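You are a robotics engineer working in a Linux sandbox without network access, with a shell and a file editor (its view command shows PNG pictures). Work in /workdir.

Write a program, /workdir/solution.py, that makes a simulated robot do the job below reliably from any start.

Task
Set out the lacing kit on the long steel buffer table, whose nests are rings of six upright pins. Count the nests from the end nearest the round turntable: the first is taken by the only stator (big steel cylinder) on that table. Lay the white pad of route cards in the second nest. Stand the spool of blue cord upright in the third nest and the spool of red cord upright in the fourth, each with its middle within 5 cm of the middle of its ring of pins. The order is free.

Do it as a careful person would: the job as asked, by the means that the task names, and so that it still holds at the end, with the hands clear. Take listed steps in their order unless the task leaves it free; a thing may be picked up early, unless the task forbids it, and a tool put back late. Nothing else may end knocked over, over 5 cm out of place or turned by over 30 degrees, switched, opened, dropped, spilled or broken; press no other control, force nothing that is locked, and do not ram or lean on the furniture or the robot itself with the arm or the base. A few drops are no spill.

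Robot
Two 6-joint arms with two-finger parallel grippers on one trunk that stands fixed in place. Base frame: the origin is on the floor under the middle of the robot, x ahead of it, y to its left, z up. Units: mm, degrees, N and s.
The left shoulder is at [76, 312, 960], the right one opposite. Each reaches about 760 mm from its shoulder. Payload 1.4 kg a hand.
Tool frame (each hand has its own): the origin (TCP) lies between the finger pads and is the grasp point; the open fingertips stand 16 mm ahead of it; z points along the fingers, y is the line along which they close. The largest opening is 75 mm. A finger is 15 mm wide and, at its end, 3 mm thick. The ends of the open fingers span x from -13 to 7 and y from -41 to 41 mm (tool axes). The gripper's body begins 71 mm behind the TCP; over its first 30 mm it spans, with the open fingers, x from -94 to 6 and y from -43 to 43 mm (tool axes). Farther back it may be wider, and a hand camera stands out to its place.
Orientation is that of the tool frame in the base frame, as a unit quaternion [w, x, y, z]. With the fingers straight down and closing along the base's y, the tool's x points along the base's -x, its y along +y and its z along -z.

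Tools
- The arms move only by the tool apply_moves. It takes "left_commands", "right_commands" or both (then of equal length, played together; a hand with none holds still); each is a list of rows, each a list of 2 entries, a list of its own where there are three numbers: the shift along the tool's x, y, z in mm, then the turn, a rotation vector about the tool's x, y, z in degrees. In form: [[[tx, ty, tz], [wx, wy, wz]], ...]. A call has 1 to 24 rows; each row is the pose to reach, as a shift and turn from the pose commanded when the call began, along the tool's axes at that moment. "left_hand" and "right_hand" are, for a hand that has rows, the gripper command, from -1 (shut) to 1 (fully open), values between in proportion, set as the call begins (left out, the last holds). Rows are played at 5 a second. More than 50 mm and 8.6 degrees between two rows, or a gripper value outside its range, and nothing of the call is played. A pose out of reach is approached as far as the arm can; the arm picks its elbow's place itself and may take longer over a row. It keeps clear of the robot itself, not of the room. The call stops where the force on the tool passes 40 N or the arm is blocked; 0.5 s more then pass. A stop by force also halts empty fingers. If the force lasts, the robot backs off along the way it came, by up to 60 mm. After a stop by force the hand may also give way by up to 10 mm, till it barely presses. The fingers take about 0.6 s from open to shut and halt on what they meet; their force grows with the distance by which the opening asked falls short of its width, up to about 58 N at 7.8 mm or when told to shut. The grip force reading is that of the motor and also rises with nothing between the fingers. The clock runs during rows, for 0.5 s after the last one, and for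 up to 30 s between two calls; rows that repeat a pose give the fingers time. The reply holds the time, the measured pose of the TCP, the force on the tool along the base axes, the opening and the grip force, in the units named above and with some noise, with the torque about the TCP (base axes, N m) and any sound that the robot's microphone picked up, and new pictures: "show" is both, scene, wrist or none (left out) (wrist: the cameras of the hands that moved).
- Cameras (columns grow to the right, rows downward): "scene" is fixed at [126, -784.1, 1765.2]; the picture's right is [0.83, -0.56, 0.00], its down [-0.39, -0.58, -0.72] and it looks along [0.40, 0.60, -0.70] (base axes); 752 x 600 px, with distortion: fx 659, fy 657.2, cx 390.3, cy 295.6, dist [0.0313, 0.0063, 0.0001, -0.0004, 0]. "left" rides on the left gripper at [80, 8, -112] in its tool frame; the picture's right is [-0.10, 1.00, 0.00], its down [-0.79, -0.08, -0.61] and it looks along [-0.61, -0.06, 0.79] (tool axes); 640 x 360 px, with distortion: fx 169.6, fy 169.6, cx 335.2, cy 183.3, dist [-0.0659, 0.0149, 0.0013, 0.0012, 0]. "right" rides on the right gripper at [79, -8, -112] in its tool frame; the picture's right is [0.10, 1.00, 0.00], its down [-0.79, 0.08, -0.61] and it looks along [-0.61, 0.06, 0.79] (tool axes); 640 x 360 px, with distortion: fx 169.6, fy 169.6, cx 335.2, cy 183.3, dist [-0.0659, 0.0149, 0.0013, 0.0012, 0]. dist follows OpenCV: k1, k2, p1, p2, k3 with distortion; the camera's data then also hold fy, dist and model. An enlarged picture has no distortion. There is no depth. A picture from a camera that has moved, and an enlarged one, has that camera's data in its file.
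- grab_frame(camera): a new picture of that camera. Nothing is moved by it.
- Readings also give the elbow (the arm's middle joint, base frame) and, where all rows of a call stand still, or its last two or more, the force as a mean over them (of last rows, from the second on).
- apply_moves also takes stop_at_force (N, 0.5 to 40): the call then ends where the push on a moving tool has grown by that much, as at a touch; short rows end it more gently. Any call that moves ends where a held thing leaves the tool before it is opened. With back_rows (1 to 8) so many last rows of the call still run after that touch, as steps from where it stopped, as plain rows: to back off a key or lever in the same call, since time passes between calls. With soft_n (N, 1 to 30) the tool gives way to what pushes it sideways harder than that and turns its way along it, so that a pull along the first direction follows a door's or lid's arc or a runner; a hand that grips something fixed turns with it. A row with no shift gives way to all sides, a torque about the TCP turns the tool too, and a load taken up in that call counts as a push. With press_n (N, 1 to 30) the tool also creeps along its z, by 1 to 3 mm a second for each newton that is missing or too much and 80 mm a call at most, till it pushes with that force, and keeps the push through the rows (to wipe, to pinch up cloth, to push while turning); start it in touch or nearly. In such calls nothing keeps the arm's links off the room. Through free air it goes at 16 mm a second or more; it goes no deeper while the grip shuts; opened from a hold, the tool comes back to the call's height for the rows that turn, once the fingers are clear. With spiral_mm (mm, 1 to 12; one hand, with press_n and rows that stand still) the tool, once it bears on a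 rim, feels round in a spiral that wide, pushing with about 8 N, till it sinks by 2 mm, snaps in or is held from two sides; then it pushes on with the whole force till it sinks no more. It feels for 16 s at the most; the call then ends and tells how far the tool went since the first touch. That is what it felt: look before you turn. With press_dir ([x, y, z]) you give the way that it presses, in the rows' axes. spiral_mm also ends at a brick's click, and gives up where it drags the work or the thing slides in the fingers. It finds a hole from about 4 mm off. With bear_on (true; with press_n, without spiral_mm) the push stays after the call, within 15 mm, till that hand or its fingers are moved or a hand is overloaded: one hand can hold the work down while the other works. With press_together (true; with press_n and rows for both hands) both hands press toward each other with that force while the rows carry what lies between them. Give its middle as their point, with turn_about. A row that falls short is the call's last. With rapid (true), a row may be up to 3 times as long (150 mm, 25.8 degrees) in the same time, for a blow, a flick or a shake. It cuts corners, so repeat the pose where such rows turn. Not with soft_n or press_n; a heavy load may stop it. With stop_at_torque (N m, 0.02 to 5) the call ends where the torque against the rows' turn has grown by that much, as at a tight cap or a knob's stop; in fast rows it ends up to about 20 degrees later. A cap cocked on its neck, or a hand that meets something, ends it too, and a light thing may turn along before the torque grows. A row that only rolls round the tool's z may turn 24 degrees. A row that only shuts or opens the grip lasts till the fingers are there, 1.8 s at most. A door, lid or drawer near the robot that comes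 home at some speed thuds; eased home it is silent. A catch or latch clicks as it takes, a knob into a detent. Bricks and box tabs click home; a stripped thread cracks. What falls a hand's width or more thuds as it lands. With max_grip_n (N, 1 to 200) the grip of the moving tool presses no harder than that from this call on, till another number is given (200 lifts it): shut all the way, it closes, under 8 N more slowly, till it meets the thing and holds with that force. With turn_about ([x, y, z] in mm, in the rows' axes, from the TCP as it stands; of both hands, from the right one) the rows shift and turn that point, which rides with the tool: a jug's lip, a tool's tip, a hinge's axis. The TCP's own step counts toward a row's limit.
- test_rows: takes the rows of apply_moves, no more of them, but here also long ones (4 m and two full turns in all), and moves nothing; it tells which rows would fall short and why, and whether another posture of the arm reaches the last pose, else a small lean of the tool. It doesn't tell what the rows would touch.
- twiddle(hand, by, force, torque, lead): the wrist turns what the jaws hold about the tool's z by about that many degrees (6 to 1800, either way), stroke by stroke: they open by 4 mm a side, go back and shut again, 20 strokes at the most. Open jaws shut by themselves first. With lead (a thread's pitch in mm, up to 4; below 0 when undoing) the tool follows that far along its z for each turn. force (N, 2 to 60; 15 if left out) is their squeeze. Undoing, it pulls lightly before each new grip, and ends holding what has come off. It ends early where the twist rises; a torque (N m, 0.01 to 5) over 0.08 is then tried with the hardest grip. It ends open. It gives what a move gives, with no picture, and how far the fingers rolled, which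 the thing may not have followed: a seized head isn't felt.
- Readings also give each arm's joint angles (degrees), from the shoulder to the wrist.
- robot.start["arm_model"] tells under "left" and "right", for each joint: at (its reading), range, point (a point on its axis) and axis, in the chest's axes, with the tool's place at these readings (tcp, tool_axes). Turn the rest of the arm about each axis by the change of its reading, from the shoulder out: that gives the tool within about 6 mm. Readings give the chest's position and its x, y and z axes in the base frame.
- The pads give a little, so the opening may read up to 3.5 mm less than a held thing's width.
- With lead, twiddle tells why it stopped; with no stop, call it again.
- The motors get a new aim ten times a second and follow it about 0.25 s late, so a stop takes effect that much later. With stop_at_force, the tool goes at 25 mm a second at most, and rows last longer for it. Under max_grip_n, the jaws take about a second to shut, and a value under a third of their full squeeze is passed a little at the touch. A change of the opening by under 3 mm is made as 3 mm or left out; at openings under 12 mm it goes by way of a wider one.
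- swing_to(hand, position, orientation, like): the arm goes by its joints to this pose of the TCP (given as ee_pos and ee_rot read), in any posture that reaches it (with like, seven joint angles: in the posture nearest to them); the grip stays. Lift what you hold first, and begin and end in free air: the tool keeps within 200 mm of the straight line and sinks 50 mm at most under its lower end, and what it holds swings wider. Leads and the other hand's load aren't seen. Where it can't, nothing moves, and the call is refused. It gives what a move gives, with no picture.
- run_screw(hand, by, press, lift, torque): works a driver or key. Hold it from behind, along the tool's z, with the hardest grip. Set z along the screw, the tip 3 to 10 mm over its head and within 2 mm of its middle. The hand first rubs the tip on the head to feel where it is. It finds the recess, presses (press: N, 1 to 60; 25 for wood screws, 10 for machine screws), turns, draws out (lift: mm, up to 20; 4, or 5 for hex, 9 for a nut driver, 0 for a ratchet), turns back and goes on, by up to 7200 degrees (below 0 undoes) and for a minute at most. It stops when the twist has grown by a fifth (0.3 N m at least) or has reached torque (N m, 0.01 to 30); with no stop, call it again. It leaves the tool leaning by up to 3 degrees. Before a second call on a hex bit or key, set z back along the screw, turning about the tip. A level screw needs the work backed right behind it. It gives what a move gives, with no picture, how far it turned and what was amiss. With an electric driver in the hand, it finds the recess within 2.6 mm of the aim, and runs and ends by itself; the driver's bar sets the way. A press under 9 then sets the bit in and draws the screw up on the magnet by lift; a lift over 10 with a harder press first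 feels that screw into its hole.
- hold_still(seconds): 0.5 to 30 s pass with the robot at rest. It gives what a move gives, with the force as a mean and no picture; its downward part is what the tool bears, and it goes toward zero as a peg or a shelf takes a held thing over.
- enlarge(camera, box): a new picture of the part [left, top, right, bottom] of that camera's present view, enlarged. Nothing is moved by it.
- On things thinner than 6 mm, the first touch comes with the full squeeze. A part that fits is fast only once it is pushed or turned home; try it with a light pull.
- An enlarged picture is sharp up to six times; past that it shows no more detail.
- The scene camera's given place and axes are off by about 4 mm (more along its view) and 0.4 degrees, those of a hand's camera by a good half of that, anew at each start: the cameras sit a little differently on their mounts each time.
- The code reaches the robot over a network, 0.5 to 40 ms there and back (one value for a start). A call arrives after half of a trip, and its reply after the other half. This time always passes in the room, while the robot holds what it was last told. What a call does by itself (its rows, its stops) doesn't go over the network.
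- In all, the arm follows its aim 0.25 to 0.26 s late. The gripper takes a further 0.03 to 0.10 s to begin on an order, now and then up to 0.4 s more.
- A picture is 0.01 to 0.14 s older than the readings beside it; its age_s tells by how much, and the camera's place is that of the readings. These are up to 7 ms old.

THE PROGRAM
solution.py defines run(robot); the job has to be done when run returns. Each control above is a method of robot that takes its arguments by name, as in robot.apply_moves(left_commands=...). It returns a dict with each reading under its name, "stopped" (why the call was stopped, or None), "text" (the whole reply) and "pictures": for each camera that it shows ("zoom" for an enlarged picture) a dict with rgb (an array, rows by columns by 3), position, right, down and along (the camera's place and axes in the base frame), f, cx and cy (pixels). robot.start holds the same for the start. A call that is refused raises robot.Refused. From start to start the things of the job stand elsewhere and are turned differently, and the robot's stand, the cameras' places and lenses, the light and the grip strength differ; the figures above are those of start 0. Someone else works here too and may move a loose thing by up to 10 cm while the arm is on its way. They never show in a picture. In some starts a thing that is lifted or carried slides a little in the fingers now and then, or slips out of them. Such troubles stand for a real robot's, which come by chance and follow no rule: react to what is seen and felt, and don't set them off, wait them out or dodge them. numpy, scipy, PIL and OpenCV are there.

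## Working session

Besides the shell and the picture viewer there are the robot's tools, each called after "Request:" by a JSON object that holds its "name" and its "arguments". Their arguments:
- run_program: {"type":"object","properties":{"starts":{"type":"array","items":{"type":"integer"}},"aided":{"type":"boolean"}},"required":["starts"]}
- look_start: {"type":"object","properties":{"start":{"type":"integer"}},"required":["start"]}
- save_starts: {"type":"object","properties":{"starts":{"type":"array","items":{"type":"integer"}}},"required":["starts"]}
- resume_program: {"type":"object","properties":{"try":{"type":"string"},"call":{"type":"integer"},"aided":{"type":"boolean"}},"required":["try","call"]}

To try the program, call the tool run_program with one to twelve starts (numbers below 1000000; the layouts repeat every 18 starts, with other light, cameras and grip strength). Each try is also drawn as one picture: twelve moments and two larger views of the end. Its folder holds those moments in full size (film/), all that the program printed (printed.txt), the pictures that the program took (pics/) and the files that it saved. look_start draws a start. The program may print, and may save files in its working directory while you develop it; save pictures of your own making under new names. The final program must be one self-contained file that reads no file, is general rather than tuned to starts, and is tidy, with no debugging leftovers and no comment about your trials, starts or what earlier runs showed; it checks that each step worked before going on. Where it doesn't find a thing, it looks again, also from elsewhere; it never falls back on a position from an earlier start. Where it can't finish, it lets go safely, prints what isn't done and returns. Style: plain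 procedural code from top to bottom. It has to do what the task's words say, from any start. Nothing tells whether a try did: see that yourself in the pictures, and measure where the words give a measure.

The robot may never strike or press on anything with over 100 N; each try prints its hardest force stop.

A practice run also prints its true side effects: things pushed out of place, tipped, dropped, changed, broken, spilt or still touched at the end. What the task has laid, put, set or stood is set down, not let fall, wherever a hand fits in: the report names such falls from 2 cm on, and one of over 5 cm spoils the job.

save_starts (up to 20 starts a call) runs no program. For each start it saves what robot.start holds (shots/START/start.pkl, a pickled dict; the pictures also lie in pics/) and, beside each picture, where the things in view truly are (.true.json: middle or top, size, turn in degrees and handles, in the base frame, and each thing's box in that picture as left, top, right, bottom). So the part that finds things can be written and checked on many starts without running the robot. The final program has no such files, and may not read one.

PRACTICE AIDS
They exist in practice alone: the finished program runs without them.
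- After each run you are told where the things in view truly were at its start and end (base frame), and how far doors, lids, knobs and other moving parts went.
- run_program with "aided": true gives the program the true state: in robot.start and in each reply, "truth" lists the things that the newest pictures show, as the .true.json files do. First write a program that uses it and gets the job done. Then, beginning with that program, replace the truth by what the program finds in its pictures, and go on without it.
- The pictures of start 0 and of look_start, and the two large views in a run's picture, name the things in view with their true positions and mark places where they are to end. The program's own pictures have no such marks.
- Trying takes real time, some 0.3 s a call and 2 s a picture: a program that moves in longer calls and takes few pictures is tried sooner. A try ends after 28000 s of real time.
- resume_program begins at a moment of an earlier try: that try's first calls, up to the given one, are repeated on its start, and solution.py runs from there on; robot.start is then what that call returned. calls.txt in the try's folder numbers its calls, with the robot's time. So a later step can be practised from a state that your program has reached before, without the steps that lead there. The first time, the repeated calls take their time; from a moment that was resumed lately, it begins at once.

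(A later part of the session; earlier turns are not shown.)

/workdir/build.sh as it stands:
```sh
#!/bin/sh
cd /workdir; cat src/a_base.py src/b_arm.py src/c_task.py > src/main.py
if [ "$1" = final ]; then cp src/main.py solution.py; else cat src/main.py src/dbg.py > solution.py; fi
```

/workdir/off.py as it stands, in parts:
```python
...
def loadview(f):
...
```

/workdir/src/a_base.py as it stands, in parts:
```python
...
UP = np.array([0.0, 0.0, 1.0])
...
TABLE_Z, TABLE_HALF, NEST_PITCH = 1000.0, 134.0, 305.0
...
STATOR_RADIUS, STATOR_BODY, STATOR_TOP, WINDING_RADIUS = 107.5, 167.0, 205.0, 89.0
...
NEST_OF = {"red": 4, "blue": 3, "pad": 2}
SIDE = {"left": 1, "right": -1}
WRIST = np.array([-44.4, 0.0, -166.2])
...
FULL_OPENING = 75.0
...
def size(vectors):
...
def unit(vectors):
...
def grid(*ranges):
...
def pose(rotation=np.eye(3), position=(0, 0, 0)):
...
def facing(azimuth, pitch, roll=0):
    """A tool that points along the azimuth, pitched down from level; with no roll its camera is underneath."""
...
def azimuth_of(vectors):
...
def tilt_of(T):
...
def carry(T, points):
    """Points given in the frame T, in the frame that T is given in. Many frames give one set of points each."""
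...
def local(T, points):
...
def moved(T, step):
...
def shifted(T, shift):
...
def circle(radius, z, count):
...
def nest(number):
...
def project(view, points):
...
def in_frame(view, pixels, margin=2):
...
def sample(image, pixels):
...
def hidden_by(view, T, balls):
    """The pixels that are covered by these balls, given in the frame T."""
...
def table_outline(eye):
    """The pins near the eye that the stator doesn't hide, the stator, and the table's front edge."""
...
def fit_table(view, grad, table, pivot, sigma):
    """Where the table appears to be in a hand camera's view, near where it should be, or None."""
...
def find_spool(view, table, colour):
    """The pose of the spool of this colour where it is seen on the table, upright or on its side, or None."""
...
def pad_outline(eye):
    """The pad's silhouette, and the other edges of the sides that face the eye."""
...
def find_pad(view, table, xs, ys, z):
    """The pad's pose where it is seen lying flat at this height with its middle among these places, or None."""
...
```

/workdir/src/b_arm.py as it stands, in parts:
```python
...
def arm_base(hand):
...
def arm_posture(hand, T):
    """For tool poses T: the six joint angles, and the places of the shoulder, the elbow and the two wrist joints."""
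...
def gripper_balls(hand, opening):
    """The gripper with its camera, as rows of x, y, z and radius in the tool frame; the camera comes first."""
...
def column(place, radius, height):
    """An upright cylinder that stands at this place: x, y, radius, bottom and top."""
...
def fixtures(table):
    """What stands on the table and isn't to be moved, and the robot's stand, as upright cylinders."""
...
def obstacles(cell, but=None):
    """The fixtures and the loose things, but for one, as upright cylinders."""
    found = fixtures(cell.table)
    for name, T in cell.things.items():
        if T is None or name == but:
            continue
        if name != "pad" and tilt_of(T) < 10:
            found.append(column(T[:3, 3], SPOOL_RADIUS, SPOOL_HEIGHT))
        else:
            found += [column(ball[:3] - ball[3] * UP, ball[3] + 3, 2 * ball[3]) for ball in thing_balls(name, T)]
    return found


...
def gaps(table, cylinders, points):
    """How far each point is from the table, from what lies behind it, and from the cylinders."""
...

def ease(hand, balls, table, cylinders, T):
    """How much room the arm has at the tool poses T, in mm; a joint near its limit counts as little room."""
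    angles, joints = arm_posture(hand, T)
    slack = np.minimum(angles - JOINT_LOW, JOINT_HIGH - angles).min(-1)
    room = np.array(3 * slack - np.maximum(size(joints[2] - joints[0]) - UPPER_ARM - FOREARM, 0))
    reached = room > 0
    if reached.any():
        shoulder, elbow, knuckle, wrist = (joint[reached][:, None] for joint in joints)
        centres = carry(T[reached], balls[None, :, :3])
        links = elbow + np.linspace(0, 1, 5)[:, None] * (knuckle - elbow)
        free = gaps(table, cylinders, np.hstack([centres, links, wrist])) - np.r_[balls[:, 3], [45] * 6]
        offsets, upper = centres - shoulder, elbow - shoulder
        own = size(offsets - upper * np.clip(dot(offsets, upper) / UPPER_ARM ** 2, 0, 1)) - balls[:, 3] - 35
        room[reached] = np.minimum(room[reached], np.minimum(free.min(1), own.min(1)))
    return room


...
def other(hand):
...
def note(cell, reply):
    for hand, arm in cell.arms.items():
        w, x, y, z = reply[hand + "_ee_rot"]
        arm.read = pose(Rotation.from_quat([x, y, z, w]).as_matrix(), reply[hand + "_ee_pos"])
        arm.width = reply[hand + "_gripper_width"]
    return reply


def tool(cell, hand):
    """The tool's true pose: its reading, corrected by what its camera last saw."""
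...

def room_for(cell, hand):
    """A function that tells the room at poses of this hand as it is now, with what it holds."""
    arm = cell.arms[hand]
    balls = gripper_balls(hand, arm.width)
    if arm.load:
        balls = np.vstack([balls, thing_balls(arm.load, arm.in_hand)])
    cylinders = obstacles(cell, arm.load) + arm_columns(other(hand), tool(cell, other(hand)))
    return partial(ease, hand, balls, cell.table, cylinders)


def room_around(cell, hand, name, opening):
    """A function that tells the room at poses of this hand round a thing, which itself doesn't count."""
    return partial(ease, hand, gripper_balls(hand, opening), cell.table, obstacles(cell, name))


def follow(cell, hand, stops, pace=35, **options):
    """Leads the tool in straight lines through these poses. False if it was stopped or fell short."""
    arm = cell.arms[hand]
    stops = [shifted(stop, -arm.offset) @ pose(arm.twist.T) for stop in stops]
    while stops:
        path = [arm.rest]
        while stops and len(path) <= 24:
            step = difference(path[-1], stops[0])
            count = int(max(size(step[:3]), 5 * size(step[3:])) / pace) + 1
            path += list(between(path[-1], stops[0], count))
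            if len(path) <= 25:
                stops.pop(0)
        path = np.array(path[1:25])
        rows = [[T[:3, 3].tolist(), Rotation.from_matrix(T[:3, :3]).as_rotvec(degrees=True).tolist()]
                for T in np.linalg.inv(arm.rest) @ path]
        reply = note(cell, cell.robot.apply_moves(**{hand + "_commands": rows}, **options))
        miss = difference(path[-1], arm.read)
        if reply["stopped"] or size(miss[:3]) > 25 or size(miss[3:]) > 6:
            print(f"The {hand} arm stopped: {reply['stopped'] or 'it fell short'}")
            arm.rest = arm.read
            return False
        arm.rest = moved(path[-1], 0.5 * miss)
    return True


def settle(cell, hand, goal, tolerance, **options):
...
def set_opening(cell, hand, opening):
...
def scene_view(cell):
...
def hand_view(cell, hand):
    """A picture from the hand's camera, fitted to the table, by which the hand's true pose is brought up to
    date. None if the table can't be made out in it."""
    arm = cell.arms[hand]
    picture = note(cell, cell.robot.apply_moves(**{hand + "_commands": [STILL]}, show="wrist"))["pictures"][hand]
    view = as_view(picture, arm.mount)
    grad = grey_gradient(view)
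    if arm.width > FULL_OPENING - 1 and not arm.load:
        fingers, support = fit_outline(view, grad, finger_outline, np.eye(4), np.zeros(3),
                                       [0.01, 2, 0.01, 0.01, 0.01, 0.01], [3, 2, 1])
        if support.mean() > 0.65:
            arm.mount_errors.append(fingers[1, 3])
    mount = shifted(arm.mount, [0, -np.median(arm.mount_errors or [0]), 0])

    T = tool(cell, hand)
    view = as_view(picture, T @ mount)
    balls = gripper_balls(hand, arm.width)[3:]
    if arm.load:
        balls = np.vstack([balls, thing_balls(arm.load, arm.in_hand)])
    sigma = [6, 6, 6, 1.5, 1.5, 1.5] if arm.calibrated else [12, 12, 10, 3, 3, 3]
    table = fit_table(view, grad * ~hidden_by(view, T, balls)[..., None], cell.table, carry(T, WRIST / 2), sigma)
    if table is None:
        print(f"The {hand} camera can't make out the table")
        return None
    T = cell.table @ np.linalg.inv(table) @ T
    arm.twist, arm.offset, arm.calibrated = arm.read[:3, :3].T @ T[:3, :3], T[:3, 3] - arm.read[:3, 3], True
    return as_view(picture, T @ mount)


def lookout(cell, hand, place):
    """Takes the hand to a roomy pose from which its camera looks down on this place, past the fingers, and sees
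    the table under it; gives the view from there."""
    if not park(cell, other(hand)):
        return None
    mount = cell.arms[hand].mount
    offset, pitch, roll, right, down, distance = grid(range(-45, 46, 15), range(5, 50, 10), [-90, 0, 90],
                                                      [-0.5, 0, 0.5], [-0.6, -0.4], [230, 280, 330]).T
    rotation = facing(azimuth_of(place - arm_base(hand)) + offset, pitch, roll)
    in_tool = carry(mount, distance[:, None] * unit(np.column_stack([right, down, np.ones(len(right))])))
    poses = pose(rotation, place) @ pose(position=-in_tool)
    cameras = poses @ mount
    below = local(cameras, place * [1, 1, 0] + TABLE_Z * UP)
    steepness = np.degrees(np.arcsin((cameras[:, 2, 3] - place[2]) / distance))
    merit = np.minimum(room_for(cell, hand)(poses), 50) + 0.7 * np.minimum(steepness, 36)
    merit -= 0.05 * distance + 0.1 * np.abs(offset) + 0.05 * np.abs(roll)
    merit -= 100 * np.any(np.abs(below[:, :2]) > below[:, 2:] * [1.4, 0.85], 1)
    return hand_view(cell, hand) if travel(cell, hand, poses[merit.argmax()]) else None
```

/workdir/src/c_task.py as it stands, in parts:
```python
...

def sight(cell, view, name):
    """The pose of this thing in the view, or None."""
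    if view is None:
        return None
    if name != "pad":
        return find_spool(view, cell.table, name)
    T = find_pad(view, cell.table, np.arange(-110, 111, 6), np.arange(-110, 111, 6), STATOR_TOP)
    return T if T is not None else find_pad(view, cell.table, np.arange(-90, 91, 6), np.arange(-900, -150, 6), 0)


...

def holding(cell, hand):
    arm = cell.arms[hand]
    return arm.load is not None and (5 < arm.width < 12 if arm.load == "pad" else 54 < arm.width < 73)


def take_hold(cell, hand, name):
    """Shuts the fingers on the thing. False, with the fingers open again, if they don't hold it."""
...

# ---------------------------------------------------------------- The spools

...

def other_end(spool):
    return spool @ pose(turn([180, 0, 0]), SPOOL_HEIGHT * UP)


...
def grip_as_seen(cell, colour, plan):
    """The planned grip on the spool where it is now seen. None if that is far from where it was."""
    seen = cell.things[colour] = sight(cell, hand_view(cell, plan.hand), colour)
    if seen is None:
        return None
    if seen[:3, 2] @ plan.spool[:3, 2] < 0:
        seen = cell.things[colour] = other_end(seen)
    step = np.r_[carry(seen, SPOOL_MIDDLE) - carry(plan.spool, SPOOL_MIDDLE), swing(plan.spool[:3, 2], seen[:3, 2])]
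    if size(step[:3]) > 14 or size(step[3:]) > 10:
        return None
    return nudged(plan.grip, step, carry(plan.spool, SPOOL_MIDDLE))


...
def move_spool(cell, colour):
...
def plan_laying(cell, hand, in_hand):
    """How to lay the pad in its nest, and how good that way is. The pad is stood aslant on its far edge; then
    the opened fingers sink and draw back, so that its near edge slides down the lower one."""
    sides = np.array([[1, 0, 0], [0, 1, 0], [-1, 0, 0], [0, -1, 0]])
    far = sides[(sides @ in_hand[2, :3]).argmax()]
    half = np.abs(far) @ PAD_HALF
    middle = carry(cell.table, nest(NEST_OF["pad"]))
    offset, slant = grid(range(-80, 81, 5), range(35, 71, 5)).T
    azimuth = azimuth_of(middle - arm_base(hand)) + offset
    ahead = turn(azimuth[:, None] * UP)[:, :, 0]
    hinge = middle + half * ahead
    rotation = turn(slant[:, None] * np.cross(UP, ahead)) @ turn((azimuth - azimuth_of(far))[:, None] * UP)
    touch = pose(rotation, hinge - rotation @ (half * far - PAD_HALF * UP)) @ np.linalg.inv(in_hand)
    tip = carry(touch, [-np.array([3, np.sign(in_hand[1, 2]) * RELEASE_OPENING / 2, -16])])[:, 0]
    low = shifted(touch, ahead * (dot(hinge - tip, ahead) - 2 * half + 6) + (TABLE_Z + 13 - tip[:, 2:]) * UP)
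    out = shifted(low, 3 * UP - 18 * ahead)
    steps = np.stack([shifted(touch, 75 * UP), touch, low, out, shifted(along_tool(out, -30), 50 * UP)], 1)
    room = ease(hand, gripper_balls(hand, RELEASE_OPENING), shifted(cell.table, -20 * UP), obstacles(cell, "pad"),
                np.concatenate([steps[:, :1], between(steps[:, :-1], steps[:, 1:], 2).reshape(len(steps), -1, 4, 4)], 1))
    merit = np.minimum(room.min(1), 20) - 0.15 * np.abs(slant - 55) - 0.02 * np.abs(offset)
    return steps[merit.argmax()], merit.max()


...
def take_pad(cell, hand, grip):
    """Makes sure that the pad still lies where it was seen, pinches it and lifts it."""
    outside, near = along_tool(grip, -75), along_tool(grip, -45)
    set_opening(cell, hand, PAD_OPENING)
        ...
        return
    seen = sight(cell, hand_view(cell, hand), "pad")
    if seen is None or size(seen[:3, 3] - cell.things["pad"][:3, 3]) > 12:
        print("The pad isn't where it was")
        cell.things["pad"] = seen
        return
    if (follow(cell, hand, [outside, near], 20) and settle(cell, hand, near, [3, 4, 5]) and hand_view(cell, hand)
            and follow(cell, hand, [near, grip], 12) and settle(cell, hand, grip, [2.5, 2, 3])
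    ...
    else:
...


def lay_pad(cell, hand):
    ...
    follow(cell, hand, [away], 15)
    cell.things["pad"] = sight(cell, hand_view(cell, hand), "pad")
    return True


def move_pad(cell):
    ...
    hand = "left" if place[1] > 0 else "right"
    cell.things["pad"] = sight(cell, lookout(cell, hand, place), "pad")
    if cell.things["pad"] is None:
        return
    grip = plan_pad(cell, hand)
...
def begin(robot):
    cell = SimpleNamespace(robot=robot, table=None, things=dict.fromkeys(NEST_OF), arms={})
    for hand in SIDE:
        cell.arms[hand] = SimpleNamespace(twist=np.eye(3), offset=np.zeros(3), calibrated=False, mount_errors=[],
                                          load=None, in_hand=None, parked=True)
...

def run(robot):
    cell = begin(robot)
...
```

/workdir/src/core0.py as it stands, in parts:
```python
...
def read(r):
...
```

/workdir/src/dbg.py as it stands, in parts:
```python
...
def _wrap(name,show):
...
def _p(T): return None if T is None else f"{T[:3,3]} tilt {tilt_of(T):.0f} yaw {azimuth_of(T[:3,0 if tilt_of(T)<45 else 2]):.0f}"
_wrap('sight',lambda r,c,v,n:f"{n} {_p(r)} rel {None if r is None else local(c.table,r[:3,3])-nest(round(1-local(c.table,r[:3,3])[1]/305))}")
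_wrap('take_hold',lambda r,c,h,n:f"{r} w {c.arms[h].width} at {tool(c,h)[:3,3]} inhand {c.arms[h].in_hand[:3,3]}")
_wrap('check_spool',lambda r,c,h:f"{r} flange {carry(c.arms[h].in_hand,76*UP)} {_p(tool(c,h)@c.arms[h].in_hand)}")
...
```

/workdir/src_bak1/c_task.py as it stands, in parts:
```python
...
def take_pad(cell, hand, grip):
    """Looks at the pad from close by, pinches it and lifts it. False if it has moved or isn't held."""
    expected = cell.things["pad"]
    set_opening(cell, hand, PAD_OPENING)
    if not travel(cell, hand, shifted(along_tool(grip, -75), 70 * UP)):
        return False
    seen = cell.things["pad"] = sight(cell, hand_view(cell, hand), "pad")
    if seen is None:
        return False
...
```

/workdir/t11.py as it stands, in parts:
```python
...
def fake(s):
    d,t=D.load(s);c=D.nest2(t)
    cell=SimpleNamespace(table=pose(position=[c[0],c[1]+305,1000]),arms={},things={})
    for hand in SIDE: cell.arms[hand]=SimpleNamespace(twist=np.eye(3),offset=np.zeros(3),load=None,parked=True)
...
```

```bash
cd /workdir; export OMP_NUM_THREADS=1; python - <<'E'
s=open('src/b_arm.py').read()
a=s.index("def lookout(")
s=s[:a]+'''def lookout(cell, hand, place):
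    """Takes the hand to a roomy pose from which its camera looks down on all round this place, past the fingers,
    and sees the table under it; gives the view from there."""
    if not park(cell, other(hand)):
        return None
    mount = cell.arms[hand].mount
    offset, pitch, roll, right, down, distance = grid(range(-45, 61, 15), range(5, 50, 10), [-90, 0, 90],
                                                      [-0.6, -0.3, 0, 0.3, 0.6], [-0.6, -0.45], [250, 300]).T
    rotation = facing(azimuth_of(place - arm_base(hand)) + offset * SIDE[hand], pitch, roll)
    in_tool = carry(mount, distance[:, None] * unit(np.column_stack([right, down, np.ones(len(right))])))
    poses = pose(rotation, place) @ pose(position=-in_tool)
    eyes = (poses @ mount)[:, :3, 3]
    rays = local(poses @ mount, np.vstack([place + circle(85, 0, 12), place * [1, 1, 0] + circle(60, TABLE_Z, 6)])[None])
    x, y = np.abs(rays[..., 0] / rays[..., 2]), rays[..., 1] / rays[..., 2]
    shown = (x < 1.7) & (y > -1) & (y < np.where(x > 0.8, 1, -0.17))
    sight_line = eyes[:, None] + np.linspace(0.1, 0.6, 6)[:, None] * (place - eyes)[:, None]
    merit = (np.minimum(room_for(cell, hand)(poses), 50) + 90 * shown.mean(1)
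             + np.minimum(gaps(cell.table, fixtures(cell.table), sight_line).min(1), 30)
             + 0.8 * np.minimum(np.degrees(np.arcsin((eyes[:, 2] - place[2]) / distance)), 33)
             - 0.05 * distance - 0.05 * np.abs(offset) - 0.05 * np.abs(roll))
    return hand_view(cell, hand) if travel(cell, hand, poses[merit.argmax()]) else None
'''
s=s.replace('''def ease(hand, balls, table, cylinders, T):
    """How much room the arm has at the tool poses T, in mm; a joint near its limit counts as little room."""
    angles, joints = arm_posture(hand, T)
''','''def as_read(arm, T):
    """What the arm's readings are when its tool truly is at the poses T."""
    return shifted(T, -arm.offset) @ pose(arm.twist.T)


def ease(arm, balls, table, cylinders, T):
    """How much room the arm has at the tool poses T, in mm; a joint near its limit counts as little room."""
    angles, joints = arm_posture(arm.hand, as_read(arm, T))
''')
s=s.replace("partial(ease, hand, balls,","partial(ease, arm, balls,").replace("partial(ease, hand, gripper_balls","partial(ease, cell.arms[hand], gripper_balls")
s=s.replace("[shifted(stop, -arm.offset) @ pose(arm.twist.T) for stop in stops]","[as_read(arm, stop) for stop in stops]")
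s=s.replace('''        arm.width = reply[hand + "_gripper_width"]
''','''        arm.width, arm.squeeze = reply[hand + "_gripper_width"], reply[hand + "_grip_force"]
''')
s=s.replace('''    found = fixtures(cell.table)
''','''    found = fixtures(cell.table)
    if cell.things["pad"] is None:
        found.append(column(carry(cell.table, STATOR_TOP * UP), STATOR_RADIUS + 60, 10))
''')
s=s.replace('''    sigma = [6, 6, 6, 1.5, 1.5, 1.5] if arm.calibrated else [12, 12, 10, 3, 3, 3]
    table = fit_table(view, grad * ~hidden_by(view, T, balls)[..., None], cell.table, carry(T, WRIST / 2), sigma)
''','''    fit = partial(fit_table, view, grad * ~hidden_by(view, T, balls)[..., None], cell.table, carry(T, WRIST / 2))
    table = fit([6, 6, 6, 1.5, 1.5, 1.5]) if arm.calibrated else None
    if table is None:
        table = fit([12, 12, 12, 3, 3, 3])
''')
s=s.replace('''        arm.rest = moved(path[-1], 0.5 * miss)
''','''        arm.rest = moved(path[-1], 0.5 * miss)
        if arm.load and not holding(cell, hand):
            return False
''')
s=s.replace('''def room_for(''','''def holding(cell, hand):
    arm = cell.arms[hand]
    return arm.load is not None and arm.squeeze > 5 and (5 < arm.width < 12 if arm.load == "pad" else 60 < arm.width < 73)


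def room_for(''')
open('src/b_arm.py','w').write(s)

s=open('src/c_task.py').read()
a=s.index("def sight(");b=s.index("# ---------------------------------------------------------------- The spools")
s=s[:a]+'''def find(view, table, name):
    if name != "pad":
        return find_spool(view, table, name)
    T = find_pad(view, table, np.arange(-110, 111, 6), np.arange(-110, 111, 6), STATOR_TOP)
    return T if T is not None else find_pad(view, table, np.arange(-90, 91, 6), np.arange(-900, -150, 6), 0)


def sight(cell, view, name):
    """Notes where the thing is in this view. If it isn't seen, the arms still keep clear of where it last was."""
    T = None if view is None else find(view, cell.table, name)
    cell.seen[name] = T is not None
    if T is not None:
        cell.things[name] = T
    return T is not None


def locate(cell, name):
    """Looks for a thing with the scene camera and then, nest by nest, with the hands. False if it isn't seen."""
    looks = {"red": [("right", 3), ("right", 4), ("left", 2)],
             "blue": [("left", 2), ("right", 3), ("right", 2), ("right", 4)],
             "pad": [("left", 1), ("left", 2), ("right", 3)]}[name]
    if sight(cell, scene_view(cell), name):
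        return True
    for hand, number in looks:
        place = carry(cell.table, nest(number) + (STATOR_TOP if number == 1 else 30) * UP)
        if sight(cell, lookout(cell, hand, place), name):
            return True
    return False


def in_place(cell, name):
    if not cell.seen[name]:
        return False
    T = cell.things[name]
    off = local(cell.table, T[:3, 3]) - nest(NEST_OF[name])
    return size(off[:2]) < 38 and off[2] < 9 and tilt_of(T) < 5


def take_hold(cell, hand, name):
    """Shuts the fingers on the thing. False, with the fingers open again, if they don't hold it."""
    arm = cell.arms[hand]
    opening = arm.width
    arm.load, arm.in_hand = name, np.linalg.inv(tool(cell, hand)) @ cell.things[name]
    set_opening(cell, hand, 0 if name == "pad" else SPOOL_SQUEEZE)
    if not holding(cell, hand):
        print(f"The {hand} hand shut to {arm.width} mm and doesn't hold the {name}")
        let_go(cell, hand, opening)
    return arm.load is not None


def let_go(cell, hand, opening):
    """Opens the fingers. Where the thing is then has to be seen anew."""
    arm = cell.arms[hand]
    if holding(cell, hand):
        cell.things[arm.load] = tool(cell, hand) @ arm.in_hand
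    cell.seen[arm.load], arm.load = False, None
    set_opening(cell, hand, opening)


'''+s[b:]
s=s.replace('''

def other_end(''','''
# The fingers are told to shut only a little further than the flange lets them, so that they can't fling it away.
SPOOL_SQUEEZE = 64.0


def other_end(''')
s=s.replace('''    seen = cell.things[colour] = sight(cell, hand_view(cell, plan.hand), colour)
    if seen is None:
        return None
''','''    if not sight(cell, hand_view(cell, plan.hand), colour):
        return None
    seen = cell.things[colour]
''')
s=s.replace('cell.things[colour] = sight(','sight(').replace('''    cell.things["pad"] = sight(cell, lookout(cell, hand, place), "pad")
    if cell.things["pad"] is None:
''','''    if not sight(cell, lookout(cell, hand, place), "pad"):
''').replace('''    seen = sight(cell, hand_view(cell, hand), "pad")
    if seen is None or size(seen[:3, 3] - cell.things["pad"][:3, 3]) > 12:
        print("The pad isn't where it was")
        cell.things["pad"] = seen
        return
''','''    expected = cell.things["pad"]
    if not sight(cell, hand_view(cell, hand), "pad") or size(cell.things["pad"][:3, 3] - expected[:3, 3]) > 12:
        print("The pad isn't where it was")
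        return
    cell.things["pad"] = expected
''').replace('cell.things["pad"] = sight(','sight(')
s=s.replace("room = ease(hand,","room = ease(cell.arms[hand],")
s=s.replace("things=dict.fromkeys(NEST_OF), arms={})","things=dict.fromkeys(NEST_OF), seen=dict.fromkeys(NEST_OF, False),\n                           arms={})").replace("SimpleNamespace(twist=","SimpleNamespace(hand=hand, twist=")
a=s.index("def run(robot)")
s=s[:a]+'''def undone(cell):
    return [name for name in NEST_OF if not in_place(cell, name)]


def run(robot):
    cell = begin(robot)
    for _ in range(14):
        if not undone(cell):
            for hand in SIDE:
                park(cell, hand)
            cell.seen = dict.fromkeys(NEST_OF, False)
        for name in NEST_OF:
            if not cell.seen[name]:
                locate(cell, name)
        left = undone(cell)
        if not left and all(arm.parked for arm in cell.arms.values()):
            break
        if not left:
            continue
        if not cell.seen[left[0]]:
            break
        move_pad(cell) if left[0] == "pad" else move_spool(cell, left[0])
        for hand, arm in cell.arms.items():
            if holding(cell, hand):
                print("still holding", arm.load, arm.width)
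                return
            if arm.load:
                print(f"The {arm.load} has slipped out of the {hand} hand")
                let_go(cell, hand, FULL_OPENING)
    for hand in SIDE:
        park(cell, hand)
    print("not done:", undone(cell))
'''
open('src/c_task.py','w').write(s)
s=open('src/dbg.py').read()
s=s.replace('''_wrap('sight',lambda r,c,v,n:f"{n} {_p(r)} rel {None if r is None else local(c.table,r[:3,3])-nest(round(1-local(c.table,r[:3,3])[1]/305))}")''','''_wrap('find',lambda r,v,t,n:f"{n} {_p(r)} rel {None if r is None else local(t,r[:3,3])-nest(round(1-local(t,r[:3,3])[1]/305))}")''')
s=s.replace("w {c.arms[h].width} at","w {c.arms[h].width} f {c.arms[h].squeeze} at")
s+='''
import builtins,io
_LOG=[]
def print(*a,end='\\n'):
    builtins.print(*a,end=end)
    if not str(a[0]).startswith('   .'): _LOG.append(' '.join(map(str,a)))
_run2=run
def run(robot):
    try: _run2(robot)
    finally: builtins.print('.'*1500+'\\n'+'\\n'.join(l for i,l in enumerate(_LOG) if i==0 or l!=_LOG[i-1]))
'''
open('src/dbg.py','w').write(s)
s=open('t11.py').read()
s=s.replace("SimpleNamespace(twist","SimpleNamespace(hand=hand,twist").replace("arms={},things={})","arms={},things={},seen=dict.fromkeys(NEST_OF,True))")
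open('t11.py','w').write(s)
E
sed -i "s/'\.'\*1500+'\\\\n'+/' \\\\n'*700+/" src/dbg.py; tail -2 src/dbg.py; ./build.sh; cat > t15.py <<'E'
exec(open('off.py').read())
import t11
v,d=loadview('runs/012_start2/view024.pkl')
def park(c,h): return True
def travel(c,h,T): 
    global G;G=T;return False
for s in (0,9,13,15,16):
  cell=t11.fake(s);P=cell.things['pad']
  for h in SIDE: cell.arms[h].mount=MOUNT[h]
  for h,place in (('left',P[:3,3]),('left',carry(cell.table,205*UP)),('left',carry(cell.table,nest(2)+30*UP)),('right',carry(cell.table,nest(2)+30*UP)),('right',carry(cell.table,nest(3)+30*UP))):
    t0=time.time();lookout(cell,h,place);T=G
    v.pose=T@MOUNT[h];v.eye=v.pose[:3,3];m=hidden_by(v,T,gripper_balls(h,75)[3:]).astype(np.float32)
    px=project(v,carry(P,pad_outline(local(P,v.eye))[0]));tx=project(v,carry(cell.table,table_outline(local(cell.table,v.eye))[0]))
    e=v.eye-place
    print(s,h,place,T[:3,3],arm_posture(h,T)[0].round(),'room %.0f'%room_for(cell,h)(T),'pad vis %.2f'%(in_frame(v,px)*(sample(m,px)<.5)).mean(),'table',(in_frame(v,tx)*(sample(m,tx)<.5)).sum(),'elev %.0f'%np.degrees(np.arctan2(e[2],size(e[:2]))),'%.1fs'%(time.time()-t0))
E
python t15.py
```

```text
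    try: _run2(robot)
    finally: builtins.print(' \n'*700+'\n'.join(l for i,l in enumerate(_LOG) if i==0 or l!=_LOG[i-1]))
0 left [ 530.  350. 1210.] [ 446.3  336.2 1323.1] [  6.  -2.  52.  65.  14. -97.] room 49 pad vis 0.94 table 175 elev 38 0.1s
0 left [ 532.  415. 1205.] [ 459.5  300.3 1359.1] [-25.  16.  44.  44.  68.  77.] room 59 pad vis 1.00 table 140 elev 35 0.1s
0 left [ 532.  110. 1030.] [ 459.3  137.6 1138.5] [-22.  11.  64.  60.   0.  -0.] room 64 pad vis 0.45 table 342 elev 32 0.2s
0 right [ 532.  110. 1030.] [ 458.9   -1.9 1175. ] [ 40.  24.  44.  58. -11.   8.] room 62 pad vis 1.00 table 332 elev 29 0.2s
0 right [ 532. -195. 1030.] [ 455.3 -208.5 1138.6] [13.  5. 71. 59. -0.  0.] room 71 pad vis 0.99 table 402 elev 32 0.1s
9 left [ 480.  350. 1210.] [ 396.5  335.2 1323.1] [  6. -11.  60.  67.  14. -97.] room 51 pad vis 0.94 table 174 elev 38 0.1s
9 left [ 482.  415. 1205.] [ 355.5  346.8 1325.7] [  2. -26.  80.  53.  27. -98.] room 48 pad vis 0.70 table 161 elev 28 0.1s
9 left [ 482.  110. 1030.] [ 356.5  111.4 1182.4] [-30.  -0.  65.  71.  -6.   6.] room 51 pad vis 0.19 table 272 elev 36 0.1s
9 right [ 482.  110. 1030.] [ 406.4   74.9 1149.9] [ 52.  24.  49.  53. -19.  14.] room 57 pad vis 0.54 table 353 elev 28 0.1s
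9 right [ 482. -195. 1030.] [ 405.7 -210.4 1138.6] [15. -5. 82. 59. -1.  1.] room 71 pad vis 1.00 table 394 elev 32 0.1s
13 left [ 630.  350. 1210.] [ 488.3  317.1 1329.5] [-9. -1. 63. 43. 13. 86.] room 84 pad vis 1.00 table 194 elev 31 0.1s
13 left [ 632.  415. 1205.] [ 484.4  347.2 1298.9] [  3. -15.  94.  16.  23. -92.] room 52 pad vis 0.65 table 124 elev 19 0.1s
13 left [ 632.  110. 1030.] [ 551.7  132.1 1149.8] [-19.  24.  50.  50.   1.  -0.] room 74 pad vis 0.54 table 310 elev 28 0.1s
13 right [ 632.  110. 1030.] [ 547.1   -9.6 1135.5] [20. 36. 43. 50. 25. 71.] room 54 pad vis 0.53 table 340 elev 33 0.1s
13 right [ 632. -195. 1030.] [ 534.8 -164.4 1129.5] [14. 29. 41. 66.  8. -8.] room 52 pad vis 1.00 table 388 elev 29 0.1s
15 left [ 480.  300. 1210.] [ 361.3  234.2 1364.1] [-45. -13.  73.  40.  59.  82.] room 86 pad vis 1.00 table 153 elev 35 0.1s
15 left [ 482.  365. 1205.] [ 331.4  304.  1298.9] [-12. -43. 105.  34.  36. -94.] room 48 pad vis 0.64 table 123 elev 19 0.1s
15 left [ 482.   60. 1030.] [ 357.2   73.2 1182.4] [-35.   5.  59.  71.  -7.   7.] room 50 pad vis 0.13 table 265 elev 36 0.1s
15 right [ 482.   60. 1030.] [ 435.    -2.1 1138.6] [ 35.  28.  40.  69.  14. -15.] room 50 pad vis 0.42 table 307 elev 32 0.1s
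15 right [ 482. -245. 1030.] [ 404.4 -251.6 1138.6] [ 8. -7. 83. 59. -1.  1.] room 71 pad vis 0.56 table 370 elev 32 0.1s
16 left [ 530.  450. 1210.] [ 414.6  378.7 1364.1] [ -4. -15.  76.  34.  21.  88.] room 90 pad vis 1.00 table 154 elev 35 0.1s
16 left [ 532.  515. 1205.] [ 447.8  376.8 1318.9] [-12.   5.  57.  51.  49.  72.] room 58 pad vis 0.85 table 247 elev 30 0.0s
16 left [ 532.  210. 1030.] [ 455.3  223.1 1138.5] [-11.   4.  72.  59.   0.  -0.] room 75 pad vis 0.57 table 378 elev 32 0.1s
16 right [ 532.  210. 1030.] [ 453.4   82.8 1131.5] [  44.   18.   72.   36.   15. -101.] room 52 pad vis 1.00 table 309 elev 35 0.1s
16 right [ 532.  -95. 1030.] [ 496.3 -178.1 1138.4] [14. 17. 56. 62.  7. -7.] room 58 pad vis 1.00 table 365 elev 32 0.1s
```

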